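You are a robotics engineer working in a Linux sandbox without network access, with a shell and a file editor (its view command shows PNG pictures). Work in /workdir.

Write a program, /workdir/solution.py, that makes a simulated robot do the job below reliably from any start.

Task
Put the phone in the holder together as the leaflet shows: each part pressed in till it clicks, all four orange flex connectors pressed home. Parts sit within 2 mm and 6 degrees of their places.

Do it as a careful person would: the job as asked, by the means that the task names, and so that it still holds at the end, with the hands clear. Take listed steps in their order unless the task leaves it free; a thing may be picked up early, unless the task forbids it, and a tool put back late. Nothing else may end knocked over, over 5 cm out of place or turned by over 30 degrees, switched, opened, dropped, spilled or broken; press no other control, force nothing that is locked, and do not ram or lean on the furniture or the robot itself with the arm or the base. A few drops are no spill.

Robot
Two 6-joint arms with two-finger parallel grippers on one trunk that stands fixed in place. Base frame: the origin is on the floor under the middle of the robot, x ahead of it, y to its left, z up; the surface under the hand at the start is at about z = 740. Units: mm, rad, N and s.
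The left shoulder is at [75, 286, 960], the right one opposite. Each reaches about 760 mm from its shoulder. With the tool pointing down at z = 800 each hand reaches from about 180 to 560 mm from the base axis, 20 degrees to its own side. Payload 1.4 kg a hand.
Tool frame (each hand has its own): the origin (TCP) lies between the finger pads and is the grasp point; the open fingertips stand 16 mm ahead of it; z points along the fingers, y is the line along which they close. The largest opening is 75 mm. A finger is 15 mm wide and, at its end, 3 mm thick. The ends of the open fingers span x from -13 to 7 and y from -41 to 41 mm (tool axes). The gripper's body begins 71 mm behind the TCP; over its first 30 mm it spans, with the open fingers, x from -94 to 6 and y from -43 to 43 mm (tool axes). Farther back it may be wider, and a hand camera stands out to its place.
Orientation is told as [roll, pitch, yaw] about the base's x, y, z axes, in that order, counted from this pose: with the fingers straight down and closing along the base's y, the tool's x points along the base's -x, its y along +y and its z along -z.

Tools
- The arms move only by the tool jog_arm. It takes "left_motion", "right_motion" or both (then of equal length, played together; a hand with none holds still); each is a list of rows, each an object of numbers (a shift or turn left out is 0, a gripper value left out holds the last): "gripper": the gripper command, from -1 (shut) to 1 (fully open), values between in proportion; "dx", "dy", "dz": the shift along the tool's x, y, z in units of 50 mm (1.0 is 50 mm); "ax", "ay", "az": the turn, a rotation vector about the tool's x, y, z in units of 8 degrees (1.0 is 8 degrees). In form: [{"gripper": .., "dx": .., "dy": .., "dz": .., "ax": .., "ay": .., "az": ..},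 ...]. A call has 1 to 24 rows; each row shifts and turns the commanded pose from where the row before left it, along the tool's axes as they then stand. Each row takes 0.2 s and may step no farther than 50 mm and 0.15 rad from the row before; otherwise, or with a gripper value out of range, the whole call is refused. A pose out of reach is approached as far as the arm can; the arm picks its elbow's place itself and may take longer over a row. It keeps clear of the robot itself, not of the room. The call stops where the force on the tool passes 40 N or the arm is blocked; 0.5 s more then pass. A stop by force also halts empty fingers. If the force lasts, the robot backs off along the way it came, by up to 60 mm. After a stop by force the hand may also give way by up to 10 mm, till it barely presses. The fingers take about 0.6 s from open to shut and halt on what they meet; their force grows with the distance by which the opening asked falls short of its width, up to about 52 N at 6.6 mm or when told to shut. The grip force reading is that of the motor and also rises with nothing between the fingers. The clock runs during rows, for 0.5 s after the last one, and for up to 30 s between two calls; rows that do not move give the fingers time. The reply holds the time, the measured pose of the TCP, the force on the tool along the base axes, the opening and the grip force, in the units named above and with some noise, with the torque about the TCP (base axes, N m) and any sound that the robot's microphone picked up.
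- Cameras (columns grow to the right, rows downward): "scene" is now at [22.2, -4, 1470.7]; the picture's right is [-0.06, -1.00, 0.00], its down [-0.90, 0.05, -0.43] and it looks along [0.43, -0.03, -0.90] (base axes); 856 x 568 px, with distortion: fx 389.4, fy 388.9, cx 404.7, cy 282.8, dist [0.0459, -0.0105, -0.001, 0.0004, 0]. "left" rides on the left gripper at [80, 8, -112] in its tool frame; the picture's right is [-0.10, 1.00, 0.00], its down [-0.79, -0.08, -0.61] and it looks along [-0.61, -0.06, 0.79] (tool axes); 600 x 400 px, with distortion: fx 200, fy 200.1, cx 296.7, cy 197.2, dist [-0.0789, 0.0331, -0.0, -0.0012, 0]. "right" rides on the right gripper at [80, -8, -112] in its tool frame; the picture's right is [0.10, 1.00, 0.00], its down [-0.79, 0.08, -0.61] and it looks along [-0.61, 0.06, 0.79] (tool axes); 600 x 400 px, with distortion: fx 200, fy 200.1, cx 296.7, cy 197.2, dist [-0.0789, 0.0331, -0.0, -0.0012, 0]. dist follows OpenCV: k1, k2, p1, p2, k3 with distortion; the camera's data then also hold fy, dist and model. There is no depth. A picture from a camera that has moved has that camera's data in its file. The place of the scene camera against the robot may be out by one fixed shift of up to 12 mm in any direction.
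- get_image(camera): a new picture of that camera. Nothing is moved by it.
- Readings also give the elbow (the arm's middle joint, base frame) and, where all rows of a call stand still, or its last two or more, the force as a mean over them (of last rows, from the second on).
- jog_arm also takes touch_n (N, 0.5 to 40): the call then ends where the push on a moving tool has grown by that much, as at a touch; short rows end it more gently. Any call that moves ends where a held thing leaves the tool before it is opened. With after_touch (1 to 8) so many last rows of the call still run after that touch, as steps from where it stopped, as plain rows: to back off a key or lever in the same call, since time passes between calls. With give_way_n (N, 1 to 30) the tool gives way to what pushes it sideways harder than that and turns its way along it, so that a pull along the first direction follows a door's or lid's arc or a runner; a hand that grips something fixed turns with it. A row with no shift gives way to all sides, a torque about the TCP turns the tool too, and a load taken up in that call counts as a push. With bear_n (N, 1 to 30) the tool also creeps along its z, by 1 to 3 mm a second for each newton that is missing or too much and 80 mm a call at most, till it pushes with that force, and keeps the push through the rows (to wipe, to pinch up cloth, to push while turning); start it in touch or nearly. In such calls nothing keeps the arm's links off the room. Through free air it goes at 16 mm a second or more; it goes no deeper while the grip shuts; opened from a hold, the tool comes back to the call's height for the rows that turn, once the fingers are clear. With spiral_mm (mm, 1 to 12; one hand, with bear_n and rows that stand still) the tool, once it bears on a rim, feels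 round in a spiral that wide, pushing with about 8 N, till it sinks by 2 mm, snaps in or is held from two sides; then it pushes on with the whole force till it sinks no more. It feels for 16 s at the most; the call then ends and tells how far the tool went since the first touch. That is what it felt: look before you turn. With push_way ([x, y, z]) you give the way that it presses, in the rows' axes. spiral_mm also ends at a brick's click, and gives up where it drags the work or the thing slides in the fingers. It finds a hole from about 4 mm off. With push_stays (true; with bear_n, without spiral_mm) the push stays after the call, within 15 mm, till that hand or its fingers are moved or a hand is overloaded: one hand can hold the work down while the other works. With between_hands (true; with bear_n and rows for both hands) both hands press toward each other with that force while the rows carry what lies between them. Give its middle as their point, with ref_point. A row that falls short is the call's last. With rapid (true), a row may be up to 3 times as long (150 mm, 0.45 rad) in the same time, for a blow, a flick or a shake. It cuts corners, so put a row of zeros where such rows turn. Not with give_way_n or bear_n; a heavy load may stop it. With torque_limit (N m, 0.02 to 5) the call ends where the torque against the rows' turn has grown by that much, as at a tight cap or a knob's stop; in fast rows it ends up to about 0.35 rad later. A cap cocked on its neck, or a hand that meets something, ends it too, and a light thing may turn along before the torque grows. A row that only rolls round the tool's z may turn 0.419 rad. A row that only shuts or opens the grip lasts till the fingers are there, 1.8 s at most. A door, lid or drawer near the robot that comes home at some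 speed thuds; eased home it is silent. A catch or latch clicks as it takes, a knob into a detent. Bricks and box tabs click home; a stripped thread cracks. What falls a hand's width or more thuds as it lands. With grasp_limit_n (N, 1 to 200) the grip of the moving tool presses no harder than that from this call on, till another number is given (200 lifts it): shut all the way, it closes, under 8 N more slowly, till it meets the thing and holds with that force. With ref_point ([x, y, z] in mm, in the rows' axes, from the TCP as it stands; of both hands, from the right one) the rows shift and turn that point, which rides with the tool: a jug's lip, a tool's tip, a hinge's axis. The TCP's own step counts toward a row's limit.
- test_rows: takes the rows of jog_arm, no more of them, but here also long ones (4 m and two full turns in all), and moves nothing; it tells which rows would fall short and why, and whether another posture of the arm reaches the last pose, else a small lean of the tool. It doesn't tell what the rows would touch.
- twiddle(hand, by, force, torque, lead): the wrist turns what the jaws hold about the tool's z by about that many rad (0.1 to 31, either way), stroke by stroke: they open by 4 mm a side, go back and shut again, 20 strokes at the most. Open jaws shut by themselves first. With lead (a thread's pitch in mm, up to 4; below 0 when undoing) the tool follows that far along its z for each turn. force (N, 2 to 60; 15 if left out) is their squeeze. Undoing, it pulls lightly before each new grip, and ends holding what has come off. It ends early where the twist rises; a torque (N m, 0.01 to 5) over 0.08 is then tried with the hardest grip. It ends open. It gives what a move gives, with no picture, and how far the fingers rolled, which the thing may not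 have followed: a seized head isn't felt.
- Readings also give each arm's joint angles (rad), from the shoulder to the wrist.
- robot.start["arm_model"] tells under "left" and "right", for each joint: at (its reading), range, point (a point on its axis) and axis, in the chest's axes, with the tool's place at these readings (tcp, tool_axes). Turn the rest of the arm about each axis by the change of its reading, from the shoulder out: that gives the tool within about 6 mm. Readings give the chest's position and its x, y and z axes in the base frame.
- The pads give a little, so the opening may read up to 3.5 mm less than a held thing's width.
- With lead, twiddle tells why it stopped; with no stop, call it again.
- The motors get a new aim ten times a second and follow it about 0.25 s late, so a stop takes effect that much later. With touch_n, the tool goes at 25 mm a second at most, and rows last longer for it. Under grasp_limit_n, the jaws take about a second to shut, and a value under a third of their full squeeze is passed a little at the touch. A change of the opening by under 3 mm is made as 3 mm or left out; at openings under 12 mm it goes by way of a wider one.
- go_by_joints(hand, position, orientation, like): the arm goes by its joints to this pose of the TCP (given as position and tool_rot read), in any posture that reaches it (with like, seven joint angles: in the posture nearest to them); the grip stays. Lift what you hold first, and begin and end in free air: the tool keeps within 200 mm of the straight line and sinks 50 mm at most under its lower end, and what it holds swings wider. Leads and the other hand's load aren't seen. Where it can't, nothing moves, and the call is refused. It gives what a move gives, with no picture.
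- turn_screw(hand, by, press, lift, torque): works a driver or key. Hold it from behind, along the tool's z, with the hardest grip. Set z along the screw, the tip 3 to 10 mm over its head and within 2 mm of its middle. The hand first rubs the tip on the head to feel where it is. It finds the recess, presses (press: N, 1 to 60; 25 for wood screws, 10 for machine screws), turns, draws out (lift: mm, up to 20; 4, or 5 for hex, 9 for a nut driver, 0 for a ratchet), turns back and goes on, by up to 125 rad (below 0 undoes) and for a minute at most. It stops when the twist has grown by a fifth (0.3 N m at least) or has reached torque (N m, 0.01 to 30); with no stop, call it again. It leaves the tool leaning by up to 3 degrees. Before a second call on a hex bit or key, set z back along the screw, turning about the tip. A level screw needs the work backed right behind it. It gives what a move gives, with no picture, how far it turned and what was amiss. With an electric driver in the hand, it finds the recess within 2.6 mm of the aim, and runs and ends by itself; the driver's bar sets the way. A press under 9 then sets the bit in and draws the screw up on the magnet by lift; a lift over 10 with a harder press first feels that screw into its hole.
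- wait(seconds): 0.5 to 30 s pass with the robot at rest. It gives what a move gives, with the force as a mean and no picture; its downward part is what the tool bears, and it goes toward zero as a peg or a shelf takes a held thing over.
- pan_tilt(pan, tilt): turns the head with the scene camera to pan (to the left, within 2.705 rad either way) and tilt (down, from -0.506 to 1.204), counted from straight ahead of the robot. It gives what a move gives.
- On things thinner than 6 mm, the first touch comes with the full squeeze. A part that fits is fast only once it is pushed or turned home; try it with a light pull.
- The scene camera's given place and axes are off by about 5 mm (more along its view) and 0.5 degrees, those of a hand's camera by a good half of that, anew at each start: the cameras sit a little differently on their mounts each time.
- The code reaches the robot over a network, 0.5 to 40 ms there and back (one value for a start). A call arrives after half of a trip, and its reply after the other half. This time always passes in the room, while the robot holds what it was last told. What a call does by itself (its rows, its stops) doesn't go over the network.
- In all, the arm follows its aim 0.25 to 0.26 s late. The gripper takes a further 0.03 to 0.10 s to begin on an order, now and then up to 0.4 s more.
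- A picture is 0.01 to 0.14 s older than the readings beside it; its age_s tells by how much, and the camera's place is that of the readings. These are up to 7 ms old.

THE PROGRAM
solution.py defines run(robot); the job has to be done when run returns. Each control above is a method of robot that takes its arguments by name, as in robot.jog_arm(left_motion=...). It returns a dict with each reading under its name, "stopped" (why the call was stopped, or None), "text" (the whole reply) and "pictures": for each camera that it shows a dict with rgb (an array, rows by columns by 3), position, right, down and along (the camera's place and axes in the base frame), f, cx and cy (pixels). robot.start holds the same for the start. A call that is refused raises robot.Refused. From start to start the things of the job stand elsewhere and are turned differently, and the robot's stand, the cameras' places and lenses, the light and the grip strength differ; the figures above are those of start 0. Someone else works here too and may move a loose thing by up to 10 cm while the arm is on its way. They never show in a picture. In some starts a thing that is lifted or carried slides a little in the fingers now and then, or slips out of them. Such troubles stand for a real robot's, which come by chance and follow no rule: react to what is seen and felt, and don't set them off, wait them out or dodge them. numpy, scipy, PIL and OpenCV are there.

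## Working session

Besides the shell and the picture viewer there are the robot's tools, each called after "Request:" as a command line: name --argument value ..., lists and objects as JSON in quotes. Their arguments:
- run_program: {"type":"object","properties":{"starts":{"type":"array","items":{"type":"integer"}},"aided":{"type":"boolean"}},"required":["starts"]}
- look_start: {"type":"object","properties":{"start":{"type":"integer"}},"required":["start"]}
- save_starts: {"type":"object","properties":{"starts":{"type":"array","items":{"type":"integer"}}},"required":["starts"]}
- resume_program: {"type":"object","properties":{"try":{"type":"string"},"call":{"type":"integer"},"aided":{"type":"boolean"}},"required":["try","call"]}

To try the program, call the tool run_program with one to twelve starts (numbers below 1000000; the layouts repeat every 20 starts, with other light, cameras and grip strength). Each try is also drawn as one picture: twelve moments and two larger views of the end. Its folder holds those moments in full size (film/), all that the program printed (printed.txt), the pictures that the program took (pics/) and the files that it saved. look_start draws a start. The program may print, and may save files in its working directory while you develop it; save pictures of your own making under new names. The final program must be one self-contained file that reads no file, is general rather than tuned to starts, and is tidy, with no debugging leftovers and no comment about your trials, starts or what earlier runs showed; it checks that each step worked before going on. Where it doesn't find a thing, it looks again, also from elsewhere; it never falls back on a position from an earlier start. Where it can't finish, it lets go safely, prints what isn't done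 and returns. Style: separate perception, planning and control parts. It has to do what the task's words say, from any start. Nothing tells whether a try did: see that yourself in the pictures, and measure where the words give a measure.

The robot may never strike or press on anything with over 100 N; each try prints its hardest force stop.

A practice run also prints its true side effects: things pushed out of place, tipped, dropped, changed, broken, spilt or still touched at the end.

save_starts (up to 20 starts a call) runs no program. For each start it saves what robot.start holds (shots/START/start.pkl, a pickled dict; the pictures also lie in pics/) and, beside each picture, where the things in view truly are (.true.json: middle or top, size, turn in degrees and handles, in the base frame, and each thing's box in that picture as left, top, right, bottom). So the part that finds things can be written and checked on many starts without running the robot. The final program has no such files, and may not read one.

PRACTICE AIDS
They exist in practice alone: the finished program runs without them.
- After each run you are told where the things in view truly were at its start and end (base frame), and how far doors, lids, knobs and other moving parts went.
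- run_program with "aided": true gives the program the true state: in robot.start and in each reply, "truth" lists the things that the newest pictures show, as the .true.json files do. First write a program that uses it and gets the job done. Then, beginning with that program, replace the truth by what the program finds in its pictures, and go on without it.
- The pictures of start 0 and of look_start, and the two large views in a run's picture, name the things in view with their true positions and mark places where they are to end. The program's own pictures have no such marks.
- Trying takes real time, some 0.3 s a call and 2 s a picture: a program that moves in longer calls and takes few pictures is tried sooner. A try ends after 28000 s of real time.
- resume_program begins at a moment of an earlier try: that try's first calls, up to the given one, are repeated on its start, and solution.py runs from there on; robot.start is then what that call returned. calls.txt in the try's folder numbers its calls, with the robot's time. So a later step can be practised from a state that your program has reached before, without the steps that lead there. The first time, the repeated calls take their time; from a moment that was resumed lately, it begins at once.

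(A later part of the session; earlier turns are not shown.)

View /tmp/a.png

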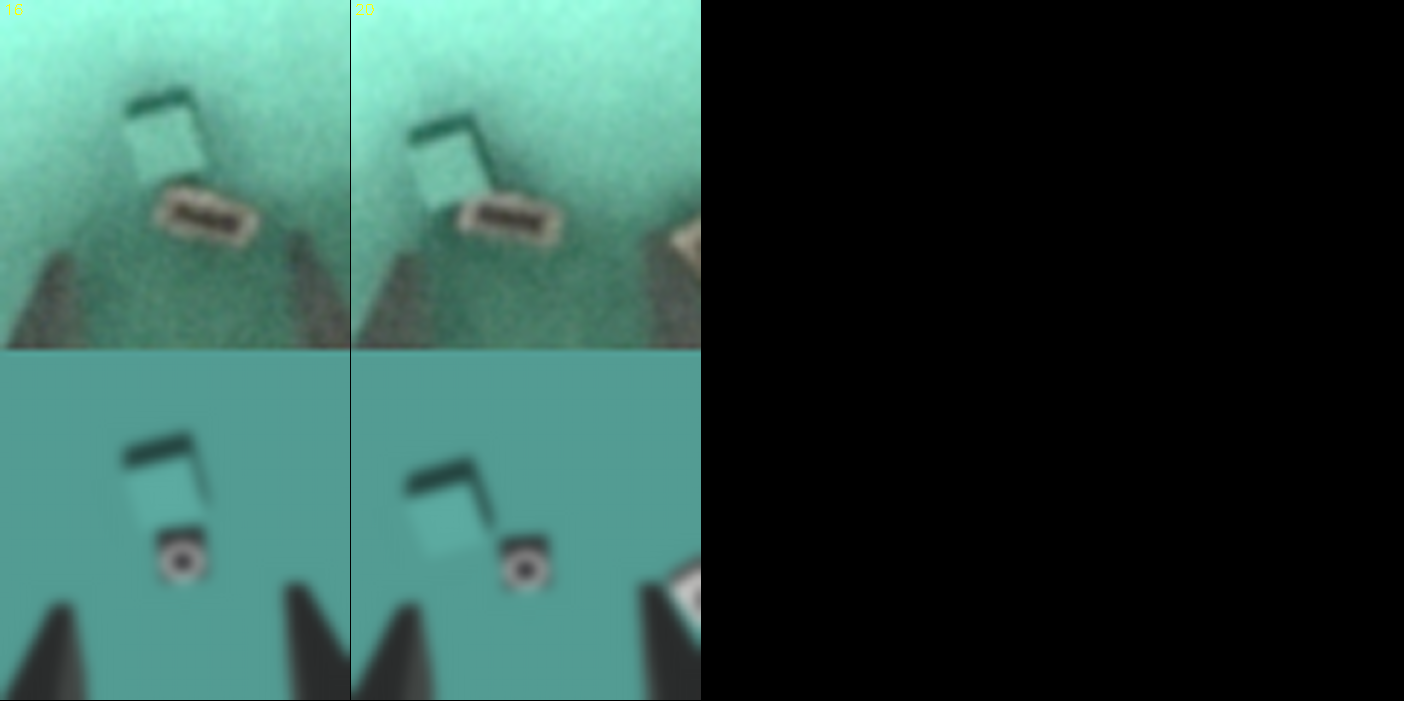

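```bash
cd /workdir && ls && wc -l src/* && cat mk.sh && cat src/a_head* src/a_model* src/a_place*
```

```text
__pycache__
dev
mk.sh
pics
runs
shots
solution.py
src
src_old1
start0
   11 src/a_head.py
  128 src/a_model.py
   38 src/a_place.py
  270 src/b_render.py
  127 src/c_align.py
  281 src/d_arm.py
  179 src/e_world.py
  246 src/f_find.py
  207 src/g_plan.py
  300 src/h_job.py
 1787 total
#!/bin/bash
cd /workdir; for f in src/a_head.py src/a_model.py src/a_place.py src/[b-z]_*.py "$@"; do cat $f; echo; echo; done > solution.py; python -m py_compile solution.py
import contextlib
import functools
import itertools
import math
from collections import namedtuple

import cv2
import numpy as np
from scipy import fft, optimize
from scipy.spatial.transform import Rotation

# ---------------------------------------------------------------------------
# What the things look like (mm).  The workplace frame has its origin on the
# table under the middle of the phone; x points away from the robot, y left.
# ---------------------------------------------------------------------------

PALETTE = dict(
    sheet=(85, 130, 172), line=(103, 149, 191), mat=(83, 156, 147), post=(92, 171, 161), plate=(162, 163, 168),
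    yellow=(230, 185, 65), navy=(68, 79, 102), dark=(57, 57, 59), floor=(183, 180, 180), pale=(162, 162, 182),
    grey=(73, 73, 76), lilac=(179, 141, 219), orange=(205, 115, 40), tan=(175, 155, 122), white=(218, 208, 206),
    steel=(162, 158, 154), metal=(205, 204, 202), black=(33, 34, 35), lens=(36, 36, 40), red=(199, 78, 72),
    blue=(72, 106, 178), pcb=(57, 97, 74), ivory=(240, 232, 200), olive=(175, 155, 100), gold=(205, 170, 87),
    tin=(228, 227, 227), copper=(224, 140, 92), brass=(196, 167, 80), spot=(130, 118, 98), print=(150, 152, 155),
    faint=(82, 84, 88), label=(205, 206, 210), coal=(78, 80, 83), ash=(112, 115, 120), tape=(160, 128, 72),
    finger=(42, 44, 44), pad=(66, 70, 68))
SIDE_SHADE = dict(plate=0.7, mat=0.55, dark=0.6, steel=0.5, navy=0.5)     # else 0.36


def block(colour, x, y, length, width, z0, z1, radius=0, wall=0):
    """A slab given by its middle and its size."""
    return colour, x - length / 2, x + length / 2, y - width / 2, y + width / 2, z0, z1, radius, wall


def disc(colour, x, y, diameter, z0, z1):
    return block(colour, x, y, diameter, diameter, z0, z1, diameter)


def corners(x, y):
    return [(x, y), (-x, y), (-x, -y), (x, -y)]


def shield(colour, length, width):
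    return [block(colour, 0, 0, length, width, 0, 2)] + [
        block("spot", x, y, 1, 1, 2, 2) for x, y in corners(length / 2 - 2, width / 2 - 2)]


def board(colour, length, width, x, y):
    return [block(colour, 0, 0, length, width, 0, BOARD)] + [
        disc(shade, *corner, size, BOARD, BOARD)
        for corner in corners(x, y) for shade, size in (("ivory", 3.6), ("lens", 1.8))]


def plate(length, width, radius):
    """Corners of a plate whose two corners on the +y side (radius < 0: -y side) are round."""
    size, angles = abs(radius), np.linspace(0, math.pi / 2, 5)
    arc = np.c_[length / 2 - size + size * np.cos(angles), width / 2 - size + size * np.sin(angles)]
    rim = np.r_[arc, arc[::-1] * (-1, 1), [(-length / 2, -width / 2), (length / 2, -width / 2)]]
    return rim * np.sign(radius)


def fence(x, y, length, width):
    return block("steel", x, y, length + 1.9, width + 1.9, BOARD, BOARD + 1.2, 0, 0.5)


def socket(x, y, length):
    return [block("gold", x, y, length, 2.8, BOARD, BOARD + 1.1),
            block("lens", x, y, length, 0.9, BOARD + 1.1, BOARD + 1.1)]


MAT, POST, FLOOR, BOARD = 3.0, 9.9, 16.9, 1.2
SHAPES = {
    "light sensor": [block("red", 0, 0, 9, 6, 0, 3), disc("lens", 2, 0, 2.2, 3, 3),
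                     disc("lens", -2, 0, 2.2, 3, 3)],
    "selfie camera": [block("dark", 0, 0, 6, 6, 0, 2.6), disc("metal", 0, 0, 5.3, 2.6, 3.3),
                      disc("lens", 0, 0, 3, 3.3, 3.3)],
    "earpiece": [block("metal", 0, 0, 13, 6, 0, 3.1), block("grey", 0, 0, 9.2, 3.1, 3.1, 3.1)],
    "logic board": board("pcb", 58, 37, 26.4, 15.9) + [
        fence(21.7, 7.05, 10, 16), fence(0.5, 6, 20, 18), fence(-20.3, 9.9, 12, 12),
        fence(-21.7, -8.45, 8, 8),
        block("gold", -20.3, 9.9, 9.6, 9.6, BOARD, BOARD), block("gold", -21.7, -8.45, 6.7, 6.7, BOARD, BOARD),
        block("dark", 21.5, 9.25, 6.7, 7.8, BOARD, 1.8), block("dark", 20.6, 2.1, 3.5, 3.3, BOARD, 1.8),
        block("dark", 0.5, 8.5, 13.7, 8.8, BOARD, 1.8), block("dark", -1.4, 0.45, 7.6, 3.5, BOARD, 1.8),
        *socket(22, -13.05, 7.6), *socket(4.6, -13.05, 15.6), *socket(-10.1, -13.05, 5.6)],
    "tin shield": shield("tin", 10, 16),
    "copper shield": shield("copper", 20, 18),
    "wide-angle camera": [block("blue", 0, 0, 8, 8, 0, 3.3), disc("dark", 0, 0, 6.4, 3.3, 4.1),
                          disc("lens", 0, 0, 4.4, 4.1, 4.1)],
    "main camera": [block("metal", 0, 0, 12, 12, 0, 3.6), disc("dark", 0, 0, 9.4, 3.6, 4.3),
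                    disc("lens", 0, 0, 6, 4.3, 4.3)],
    "port board": board("blue", 26, 27, 10, 11) + [
        fence(0, 0.15, 15, 9), block("dark", 0, 1.5, 10.6, 4.5, BOARD, 1.6),
        block("dark", -1.5, -2.7, 5.7, 2, BOARD, 1.6), *socket(0, 9.1, 9.7),
        block("metal", 0, -10.05, 8.2, 6.6, BOARD, 3.6)],
    "brass shield": shield("brass", 15, 9),
    "vibration motor": [disc("metal", 0, 0, 10, 0, 3), disc("grey", 0, 0, 7.2, 3, 3)],
    "earphone jack": [block("ivory", 0, 0, 6, 12, 0, 4)] + [
        block("olive", 0, y, 4.6, 1.1, 4, 4) for y in (-3.4, 0, 3.4)],
    "loudspeaker": [block("dark", 0, 0, 15, 23, 0, 3.6), block("metal", 0, 0, 10.2, 14.6, 3.6, 3.6),
                    block("grey", 0, 0, 5.8, 10, 3.6, 3.6)],
    "pouch battery": [block("dark", 0, 0, 58, 76, 0, 5), block("yellow", 0, 36, 55, 4, 5, 5),
                      block("print", 20, 16.75, 5, 31.5, 5, 5), block("faint", 10, 7.75, 3.5, 49.5, 5, 5),
                      block("print", -1.25, 9.25, 6.5, 46.5, 5, 5), block("faint", -18, 14.25, 15, 36.5, 5, 5),
                      block("label", -18.5, -22.75, 12, 22.5, 5, 5)],
    "speaker cover": [("coal", plate(74, 34, -10), 0, 1), block("ash", 8.5, 3.9, 30, 18.6, 1, 1),
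                      block("tape", 31.8, 1.75, 3, 21.1, 1, 1), block("tape", -8.85, -13.3, 30.3, 3, 1, 1)],
    "camera cover": [("coal", plate(74, 52, 10).clip((x0, y0), (x1, y1)), 0, 1) for x0, x1, y0, y1 in (
        (-13, 37, -26, 26), (-37, -27, -26, 26), (-27, -13, 12, 26), (-27, -13, -26, -18.5))] + [
        block("ash", 9.3, -4.05, 30.2, 35.5, 1, 1), block("tape", 32.65, -2, 3.3, 38, 1, 1),
        block("tape", -6.5, 21.8, 31, 3, 1, 1)]}

# The leaflet's order.  For each part: what it sits on, its seat there (x, y, z), and in how
# many turns about its upright axis it looks and fits the same.
STEPS = [
    ("light sensor", None, (-19, 75.75, FLOOR), 2), ("selfie camera", None, (0, 75.75, FLOOR), 4),
    ("earpiece", None, (20.1, 75.75, FLOOR), 2), ("logic board", None, (0, 51.4, FLOOR), 1),
    ("tin shield", "logic board", (21.7, 7.05, BOARD), 2), ("copper shield", "logic board", (0.5, 6, BOARD), 2),
    ("wide-angle camera", "logic board", (-21.7, -8.45, BOARD), 4),
    ("main camera", "logic board", (-20.3, 9.9, BOARD), 4), ("port board", None, (0, -65.9, FLOOR), 1),
    ("brass shield", "port board", (0, 0.15, BOARD), 2), ("vibration motor", None, (27.35, -58.3, FLOOR), 4),
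    ("earphone jack", None, (21.57, -72.25, FLOOR), 2), ("loudspeaker", None, (-24.5, -64.6, FLOOR), 2),
    ("pouch battery", None, (0, -8.5, FLOOR), 1), ("speaker cover", None, (0, -65, 21), 1),
    ("camera cover", None, (0, 56.7, 21), 1)]

ROUND = {"vibration motor"}     # its turn does not show, so it has to be kept as it was

# Flex connectors: what they hang on, their hinge there (x, y, z, turn), width and open angle.
CONNECTORS = [("display connector", None, (4.4, 30.7, 19.5, 0), 16, 2.09),
              ("fingerprint connector", None, (-10.1, 30.7, 19.5, 0), 6, 2.09),
              ("port connector", None, (-0.2, -48.8, 20.2, math.pi), 10, 2.09),
              ("battery connector", "pouch battery", (21.5, 38.5, 3, 0), 8, 1.66)]
FLAP_LENGTH, PLUG_AT = 10.6, 7.5

ORDER = [name for name, *_ in STEPS[:13] + CONNECTORS[:3] + STEPS[13:14] + CONNECTORS[3:] + STEPS[14:]]

# A finger from its tip up, in tool axes: x and z of its near and far edge, then how far its
# inner face and the outer side of its near and far edge stand off the opening.
FINGER = np.array([(6, 16.1, -4.5, 16, 0.1, 2.6, 2.6), (5.8, -9.6, -18.9, 1.8, 0.3, 7.7, 6),
                   (5.7, -27.4, -37.7, -20, 1.5, 15, 11), (5.3, -48.5, -60, -40, 2.8, 24.2, 16)])
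SHUT_OVERLAP = 2.25

# The holder with the phone's frame in it, and the two mats.
HOLDER = [
    block("plate", 0, 0, 111, 203.2, MAT, 13.6),
    *(block("yellow", x, y, 7.4, 13.2, 13.6, 18.2) for x, y in corners(41.05, 58)),
    *(block("yellow", 0, y, 27.5, 7.3, 13.6, 18.2) for y in (86, -86)),
    block("navy", 0, 0, 73.5, 163.7, 13.6, 19.7, 9.45, 1.3),
    block("dark", 0, 0, 71.2, 161.4, FLOOR, FLOOR, 8.5),
    *((colour, *extent, FLOOR, FLOOR) for colour, *extent in (
        ("floor", -30.1, 30.1, -50.8, 71), ("pale", -12.1, 11.9, 46.4, 66.2), ("grey", -27.3, -15.5, 55.4, 67.2),
        ("dark", 17.4, 27.1, -43.2, 24.9), ("dark", -27.2, -19.6, -43.2, 24.9),
        ("lilac", 15.4, 25.1, -14.2, -8.2), ("lilac", 15.4, 25.1, -40.3, -34.4), ("lilac", -27.3, -17.6, -14.2, -8.2),
        ("orange", [(12.3, 30.1), (-3.3, 30.1), (-3.3, -20.1), (4.7, -20.1), (12.3, -8)]),
        ("orange", [(4.7, -14.8), (-3.3, -14.8), (-4.8, -22.1), (-4.8, -47.4), (4.7, -47.4)]),
        ("orange", -13.1, -7.4, 12.2, 30.1), ("white", 0.9, 11.2, 3.7, 14))),
    *(block("steel", x, 11.4, 0.7, 117, FLOOR, 18.7) for x in (30.35, -30.35)),
    block("steel", 0, 70.9, 59.5, 0.4, FLOOR, 18.7), block("steel", 0, 31.05, 59.5, 2.5, FLOOR, 19.3),
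    block("steel", 0, -49.15, 59.5, 2.6, FLOOR, 18.7), block("steel", 33.3, 5.3, 0.6, 112, FLOOR, 17.3),
    *(block("steel", *extent, FLOOR, 18.2, radius, 0.47) for *extent, radius in (
        (20, 75.75, 14.9, 8.7, 0), (0, 75.75, 8.4, 8.7, 0), (-19.05, 75.75, 11, 8.7, 0),
        (27.35, -58.3, 12, 12.4, 6), (21.5, -72.2, 8.6, 14, 0), (-24.55, -64.4, 17.1, 25.4, 0))),
    *(block("black", x, -66.5, 1.1, 28.1, FLOOR, 17.3) for x in (14, -14))]
MATS = [block("mat", -20.2, y, 249.1, 199, 0, MAT) for y in (224.9, -224.9)]
GRID = ([block("line", 50 * k - 10.3, 0, 0.8, 900, 0, 0) for k in range(-4, 4)]
        + [block("line", -40, 50 * k - 10.3, 400, 0.8, 0, 0) for k in range(-8, 10)])
WORKPLACE = (-190, 115, -385, 385)

# The mats have a post for each part, 0.7 times its size: x, y and turn in degrees.
POSTS = {
    "light sensor": (-115, 275, 5), "selfie camera": (-115, 155, 8), "earpiece": (-115, 215, -6),
    "logic board": (45, 170, -4), "tin shield": (-62, 225, -7), "copper shield": (-62, 160, 6),
    "wide-angle camera": (-12, 225, -5), "main camera": (-62, 290, 9.5), "camera cover": (52, 280, 3),
    "port board": (-112, -163, 5), "brass shield": (-112, -230, -7), "vibration motor": (-112, -287, 0),
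    "earphone jack": (-55, -240, 8), "loudspeaker": (-55, -167, -6), "pouch battery": (42, -183, 3),
    "speaker cover": (42, -287, -4)}

TABLE = 740.0                                   # the table's height in the robot's base frame
LEVER = np.array([1, 1, 1, 150, 150, 150])      # weighs a twist's turn against its shift
```

```bash
cd /workdir && cat src/b_render* src/c_align*
```

```text
# ---------------------------------------------------------------------------
# Geometry
# ---------------------------------------------------------------------------

def rotation(vector):
    """Rotation matrix of a rotation vector."""
    return cv2.Rodrigues(np.asarray(vector, float))[0]


def rotation_vector(matrix):
    return Rotation.from_matrix(matrix).as_rotvec()


def pose(position=(0, 0, 0), axes=np.eye(3)):
    """4 x 4 transform from a position and a matrix whose columns are the axes."""
    result = np.eye(4)
    result[:3, :3], result[:3, 3] = axes, position
    return result


def flat_pose(x, y, z, yaw=0.0):
    return pose((x, y, z), rotation((0, 0, yaw)))


def inverse(transform):
    return pose(-transform[:3, :3].T @ transform[:3, 3], transform[:3, :3].T)


def apply(transform, points):
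    return np.asarray(points, float) @ transform[:3, :3].T + transform[:3, 3]


def nudged(transform, twist):
    """The pose shifted by twist[:3] and turned by twist[3:] about its origin (outer axes)."""
    return pose(transform[:3, 3] + twist[:3], rotation(twist[3:]) @ transform[:3, :3])


def twist_between(start, end):
    """The twist that nudges the pose start into the pose end."""
    return np.r_[end[:3, 3] - start[:3, 3], rotation_vector(end[:3, :3] @ start[:3, :3].T)]


def yaw_of(transform):
    return math.atan2(transform[1, 0] - transform[0, 1], transform[0, 0] + transform[1, 1])


def tilt_of(transform):
    return math.acos(min(1.0, transform[2, 2]))


def wrapped(angle, period=2 * math.pi):
    return (angle + period / 2) % period - period / 2


def unit(vector):
    return np.asarray(vector, float) / (np.linalg.norm(vector) + 1e-12)


def outline(x0, x1, y0, y1, radius=0.0):
    """Counter-clockwise corners of a rectangle, rounded by radius."""
    if not radius:
        return np.array([(x1, y1), (x0, y1), (x0, y0), (x1, y0)], float)
    radius = min(max(radius, 0.01), (x1 - x0) / 2, (y1 - y0) / 2)
    angles = (np.arange(4) + 0.5) * math.pi / 8
    centres = outline(x0 + radius, x1 - radius, y0 + radius, y1 - radius)
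    return np.concatenate([
        centre + radius * np.c_[np.cos(angles + k * math.pi / 2), np.sin(angles + k * math.pi / 2)]
        for k, centre in enumerate(centres)])


# ---------------------------------------------------------------------------
# Perception: drawing the models as a camera would see them
# ---------------------------------------------------------------------------

PIXEL_TRUST = 0.3       # neighbouring pixels do not tell independent things
TONE_MIX = np.float32(120 * (np.eye(3) - 0.5 / 3))


class Mesh:
    """Coloured quadrilaterals, built from slabs.

    A slab is (colour, x0, x1, y0, y1, z0, z1[, corner radius[, wall]]), or
    (colour, corners, z0, z1) for any convex outline.  A wall makes it a fence.
    """

    def __init__(self, slabs):
        quads, colours = [], []
        for colour, *size in slabs:
            top = np.array(PALETTE[colour], float)
            for quad, is_side in self._faces(size):
                quads.append(quad)
                colours.append(top * SIDE_SHADE.get(colour, 0.36) if is_side else top)
        self.quads = np.array(quads, float)
        self.colours = np.array(colours)
        diagonals = self.quads[:, 2:] - self.quads[:, :2]
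        self.normals = np.cross(diagonals[:, 0], diagonals[:, 1])
        self.levels = self.quads[:, :, 2].mean(1)

    @staticmethod
    def _faces(size):
        hole = None
        if len(size) == 3:
            rim, z0, z1 = np.array(size[0], float), size[1], size[2]
        else:
            x0, x1, y0, y1, z0, z1, radius, wall = (*size, 0, 0)[:8]
            rim = outline(x0, x1, y0, y1, radius)
            if wall:
                hole = outline(x0 + wall, x1 - wall, y0 + wall, y1 - wall,
                               max(radius - wall, 0.01) if radius else 0)
        count = len(rim)
        heights = np.linspace(z0, z1, math.ceil((z1 - z0) / 1.5) + 1) if z1 > z0 else []
        for loop in [rim] if hole is None else [rim, hole[::-1]]:
            for a, b in zip(loop, np.roll(loop, -1, 0)):
                for low, high in zip(heights, heights[1:]):
                    yield [(*a, low), (*b, low), (*b, high), (*a, high)], True
        if hole is None:
            for k in range(1, count - 1, 2):
                fan = (0, k, k + 1, min(k + 2, count - 1))
                yield [(*rim[i], z1) for i in fan], False
                if z1 > z0:
                    yield [(*rim[i], z0) for i in fan[::-1]], False
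        else:
            for k in range(count):
                yield [(*p, z1) for p in (rim[k - 1], rim[k], hole[k], hole[k - 1])], False


Body = namedtuple("Body", "mesh pose")


def clip_near(quad, near=15.0):
    """The piece of a polygon (camera axes) that lies in front of the camera."""
    kept = []
    for a, b in zip(quad, np.roll(quad, -1, 0)):
        if a[2] >= near:
            kept.append(a)
        if (a[2] >= near) != (b[2] >= near):
            kept.append(a + (b - a) * (near - a[2]) / (b[2] - a[2]))
    return np.array(kept)


def draw(lens, camera, window, bodies, marked=(), overlay=(), fine=4):
    """Picture of the bodies in a window (left, top, right, bottom) of an ideal camera.

    Faces are painted from the lowest up, then the overlay (colour, points in camera
    axes).  The fourth channel tells how much of each pixel the marked bodies cover.
    """
    left, top, right, bottom = window
    canvas = np.empty(((bottom - top) * fine, (right - left) * fine, 4), np.uint8)
    cv2.rectangle(canvas, (0, 0), canvas.shape[1::-1], (*PALETTE["sheet"], 0), -1)
    quads, colours, levels = [np.zeros((0, 4, 3))], [np.zeros((0, 4))], [np.zeros(0)]
    for body, mark in [(b, 0) for b in bodies] + [(b, 255) for b in marked]:
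        mesh = body.mesh
        to_body = inverse(body.pose) @ camera
        facing = np.einsum("ij,ij->i", mesh.normals, to_body[:3, 3] - mesh.quads[:, 0]) > 0
        quads.append((mesh.quads[facing] - to_body[:3, 3]) @ to_body[:3, :3])
        colours.append(np.c_[mesh.colours[facing], np.full(facing.sum(), mark)])
        leaning = 20.0 * (body.pose[2, 2] < 0.995)
        levels.append(mesh.levels[facing] * np.sign(to_body[2, 3]) + body.pose[2, 3] + leaning)
    quads, colours, levels = map(np.concatenate, (quads, colours, levels))

    def to_canvas(points):
        pixels = (lens.project(points) - (left - 0.5, top - 0.5)) * fine - 0.5
        return np.rint(pixels * 16).astype(np.int32)

    ahead = quads[:, :, 2] >= 15.0
    whole = ahead.all(1)
    corners = to_canvas(np.where(whole[:, None, None], quads, 1.0))
    inside = ((corners.max(1) >= 0) & (corners.min(1) <= np.array(canvas.shape[1::-1]) * 16)).all(1)
    shown = np.flatnonzero(np.where(whole, inside, ahead.any(1)))
    colours = colours.tolist()
    for k in shown[np.argsort(levels[shown].round(3), kind="stable")]:
        polygon = corners[k] if whole[k] else to_canvas(clip_near(quads[k]))
        cv2.fillConvexPoly(canvas, polygon, colours[k], cv2.LINE_8, 4)
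    for colour, points in overlay:
        cv2.fillConvexPoly(canvas, cv2.convexHull(to_canvas(points)), (*PALETTE[colour], 0), cv2.LINE_8, 4)
    small = cv2.resize(canvas, (right - left, bottom - top), interpolation=cv2.INTER_AREA)
    return small.astype(np.float32)


class Lens:
    """An ideal pinhole camera; blur is the width of its edges in pixels."""

    def __init__(self, f, centre, size, blur):
        self.f, self.centre, self.size, self.blur = f, np.array(centre, float), size, blur

    def reduced(self, factor):
        size = (self.size[0] // factor, self.size[1] // factor)
        return Lens(self.f / factor, (self.centre + 0.5) / factor - 0.5, size, max(self.blur / factor, 0.3))

    def project(self, points):
        return points[..., :2] / np.maximum(points[..., 2:], 1e-3) * self.f + self.centre

    def rays(self, pixels):
        plane = (np.asarray(pixels, float) - self.centre) / self.f
        return np.concatenate([plane, np.ones_like(plane[..., :1])], -1)

    def window(self, points, margin):
        """Window round points (camera axes), or None where they are out of view."""
        if (points[:, 2] < 20).any():
            return None
        pixels = self.project(points)
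        low = np.maximum(np.floor(pixels.min(0) - margin), 0)
        high = np.minimum(np.ceil(pixels.max(0) + margin), self.size)
        return tuple(int(v) for v in (*low, *high)) if (high - low > 7).all() else None


def straighten(picture, rows=None, blur=0.8):
    """The top rows of a picture without distortion: its lens, its pixels and which are valid."""
    height, width = picture["rgb"].shape[:2]
    lens = Lens(float(picture["f"]), (picture["cx"], picture["cy"]), (width, rows or height), blur)
    ideal = np.array([[lens.f, 0, lens.centre[0]], [0, lens.f, lens.centre[1]], [0, 0, 1]])
    real = ideal.copy()
    real[1, 1] = picture.get("fy", lens.f)
    across, down = cv2.initUndistortRectifyMap(
        real, np.array(picture.get("dist", np.zeros(5)), float), None, ideal, lens.size, cv2.CV_32FC1)
    image = cv2.remap(np.float32(picture["rgb"]), across, down, cv2.INTER_CUBIC,
                      borderMode=cv2.BORDER_REPLICATE)
    return lens, image, np.float32((across > 1) & (across < width - 2) & (down > 1) & (down < height - 2))


def camera_of(picture):
    """The pose that the robot gives for a picture's camera, in its base frame."""
    u, _, v = np.linalg.svd(np.array([picture["right"], picture["down"], picture["along"]], float).T)
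    return pose(picture["position"], u @ v)


def finger_faces(opening, mount):
    """The fingers as an overlay for a camera mounted at that pose in the tool frame."""
    faces, to_camera = [], inverse(mount)
    camera_side = math.copysign(1, mount[1, 3])
    for side in (-camera_side, camera_side):
        rings = np.array([[(xn, inner, zn), (xf, inner, zf), (xf, far, zf), (xn, near, zn)]
                          for xn, zn, xf, zf, inner, near, far in FINGER])
        rings[..., 1] = side * (rings[..., 1] + opening / 2)
        rings = apply(to_camera, rings)
        faces += [("finger", rings[k:k + 2].reshape(-1, 3)) for k in range(len(rings) - 1)]
        if side * mount[1, 3] < opening / 2:
            faces += [("pad", rings[k:k + 2, :2].reshape(-1, 3)) for k in range(len(rings) - 1)]
    return faces


def smooth(image, sigma):
    return cv2.GaussianBlur(image, (0, 0), sigma, borderType=cv2.BORDER_REPLICATE)


def crop(image, window):
    return image[window[1]:window[3], window[0]:window[2]]


def tones(image):
    """Colours on a log scale with brightness played down, so that shadows count for little."""
    return cv2.transform(cv2.log(np.maximum(image, 0) + np.float32(20)), TONE_MIX)


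def compare(seen, drawn, usable, span):
    """Match a drawing to a picture, letting brightness and contrast vary over span pixels.

    Returns the residual, the local contrast factor and a robust weight.
    """
    weight = usable[..., None]
    total = smooth(usable, span)[..., None] + 1e-4
    seen = seen - smooth(seen * weight, span) / total
    drawn = drawn - smooth(drawn * weight, span) / total
    channels = np.ones((1, 3), np.float32)
    shared = smooth(cv2.transform(seen * drawn, channels) * usable, span)
    own = smooth(cv2.transform(drawn * drawn, channels) * usable, span)
    contrast = np.clip((shared + 30.0) / (own + 30.0), 0.0, 2.5)
    residual = seen - contrast[..., None] * drawn
    misfit = smooth(cv2.transform(residual * residual, channels) * usable, 0.5 * span)
    return residual, contrast, usable / (misfit + 40.0)
class View:
    """A straightened picture with its camera's pose in the workplace frame."""

    def __init__(self, lens, image, valid, camera, fingers=()):
        self.lens, self.image, self.valid, self.camera, self.fingers = lens, image, valid, camera, fingers
        self.whole = (0, 0, *lens.size)

    def reduced(self, factor):
        lens = self.lens.reduced(factor)
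        rows, columns = lens.size[1] * factor, lens.size[0] * factor
        image, valid = (cv2.resize(layer[:rows, :columns], lens.size, interpolation=cv2.INTER_AREA)
                        for layer in (self.image, self.valid))
        return View(lens, image, np.float32(valid > 0.99), self.camera, self.fingers)

    def pixels(self, points):
        return self.lens.project(apply(inverse(self.camera), points))

    def on_plane(self, pixels, plane):
        """Where the rays through pixels meet the xy plane of the pose plane."""
        rays = self.lens.rays(pixels) @ self.camera[:3, :3].T
        normal, eye = plane[:3, 2], self.camera[:3, 3]
        slope = rays @ normal
        reach = (plane[:3, 3] - eye) @ normal / np.where(np.abs(slope) < 0.05, -0.05, slope)
        return eye + rays * np.clip(reach, 20.0, 1500.0)[..., None]

    def window(self, points, margin):
        return self.lens.window(apply(inverse(self.camera), points), margin)

    def clear_of_fingers(self, margin):
        """Mask of the valid pixels that lie at least margin pixels off the fingers."""
        clear = np.ones(self.valid.shape, np.uint8)
        for _, points in self.fingers:
            cv2.fillConvexPoly(clear, cv2.convexHull(np.int32(self.lens.project(points) * 16)), 0, cv2.LINE_8, 4)
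        return self.valid * cv2.erode(clear, np.ones((2 * margin + 1,) * 2, np.uint8))

    def over(self, x0, x1, y0, y1):
        """Mask of the pixels that look at this rectangle of the table."""
        width, height = self.lens.size
        spots = self.on_plane(np.dstack(np.meshgrid(np.arange(width), np.arange(height))), pose())
        x, y, z = np.moveaxis(spots, -1, 0)
        return np.float32((x > x0) & (x < x1) & (y > y0) & (y < y1) & (np.abs(z) < 1))

    def seen(self, window, soften=0.0):
        return tones(smooth(crop(self.image, window), soften) if soften else crop(self.image, window))

    def drawn(self, window, bodies, marked=(), soften=0.0):
        """What a window should show, and the marked bodies' share of each of its pixels."""
        drawing = draw(self.lens, self.camera, window, bodies, marked, self.fingers)
        drawing = smooth(drawing, math.hypot(self.lens.blur, soften))
        return tones(drawing[..., :3]), drawing[..., 3] / 255


def camera_pull(view, bodies, usable, soften, span, cell):
    """Normal equations for the twist of the camera that makes the drawing match the picture."""
    drawn = view.drawn(view.whole, bodies, soften=soften)[0]
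    residual, contrast, weight = compare(view.seen(view.whole, soften), drawn, usable, span)
    across = cv2.Scharr(drawn, -1, 1, 0, scale=1 / 32)
    down = cv2.Scharr(drawn, -1, 0, 1, scale=1 / 32)
    channels = np.ones((1, 3), np.float32)
    rows, columns = usable.shape[0] // cell, usable.shape[1] // cell

    def pooled(a, b, factor):
        product = (cv2.transform(a * b, channels) * factor)[:rows * cell, :columns * cell]
        return cv2.resize(product, (columns, rows), interpolation=cv2.INTER_AREA).ravel()

    once = weight * contrast * (cell * cell * PIXEL_TRUST)
    twice = once * contrast
    uu, uv, vv = pooled(across, across, twice), pooled(across, down, twice), pooled(down, down, twice)
    ru, rv = pooled(across, residual, once), pooled(down, residual, once)
    cells = np.flatnonzero(uu + vv > 1e-4)
    pixels = np.c_[cells % columns, cells // columns] * cell + (cell - 1) / 2
    arms = view.on_plane(pixels, pose((0, 0, POST))) - view.camera[:3, 3]
    axes = view.camera[:3, :3]
    local = arms @ axes
    flows = []
    for k in (0, 1):
        shift = (axes[:, k] - np.outer(local[:, k] / local[:, 2], axes[:, 2])) * view.lens.f / local[:, 2:]
        flows.append(np.c_[shift, np.cross(arms, shift)])
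    ju, jv = flows
    mixed = (ju.T * uv[cells]) @ jv
    matrix = (ju.T * uu[cells]) @ ju + mixed + mixed.T + (jv.T * vv[cells]) @ jv
    return matrix, ju.T @ ru[cells] + jv.T @ rv[cells]


def track(view, bodies, doubt, factors):
    """Move the view's camera till the bodies are drawn where the picture shows them.

    doubt is the covariance of the camera's pose beforehand, factors the reductions of the
    picture to work through.  Returns the information matrix that the picture gives.
    """
    start, stiffness = view.camera, np.linalg.inv(doubt)
    for factor in factors:
        small = view.reduced(factor)
        usable = small.clear_of_fingers(2 if factor == 1 else 1) * small.over(*WORKPLACE)
        for _ in range(4 if factor == 1 else 6):
            matrix, force = camera_pull(small, bodies, usable, 0.9 * (factor > 1), 4, max(4 // factor, 1))
            step = np.linalg.solve(matrix + stiffness, force - stiffness @ twist_between(start, small.camera))
            view.camera = small.camera = nudged(small.camera, step)
            if np.linalg.norm(step * LEVER) < 0.12 * factor ** 1.5:
                break
    return matrix


def fit(residuals, start, steps, spread, rounds=5, centre=None):
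    """Gauss-Newton fit of a few numbers to pictures.

    residuals(values) lists, for each picture, (seen, drawn, usable, span).  The values are
    expected within spread of centre.  Returns the values and their covariance.
    """
    values, steps = np.array(start, float), np.asarray(steps, float)
    centre = values.copy() if centre is None else centre
    stiffness = np.diag(np.asarray(spread, float) ** -2.0)
    for _ in range(rounds):
        matrix, force = stiffness.copy(), stiffness @ (centre - values)
        shifted = [[residuals(values + sign * step) for sign in (1, -1)] for step in np.diag(steps)]
        for k, (seen, drawn, usable, span) in enumerate(residuals(values)):
            residual, contrast, weight = compare(seen, drawn, usable, span)
            root = np.sqrt(weight * PIXEL_TRUST)[..., None]
            slopes = np.array([((plus[k][1] - minus[k][1]) * (root * contrast[..., None])).ravel()
                               for plus, minus in shifted]) / (2 * steps[:, None])
            matrix += slopes @ slopes.T
            force += slopes @ (residual * root).ravel()
        change = np.linalg.solve(matrix, force)
        values += change / max(1.0, np.abs(change / steps).max() / 5)
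        if np.abs(change / steps).max() < 0.1:
            break
    return values, np.linalg.inv(matrix)
```

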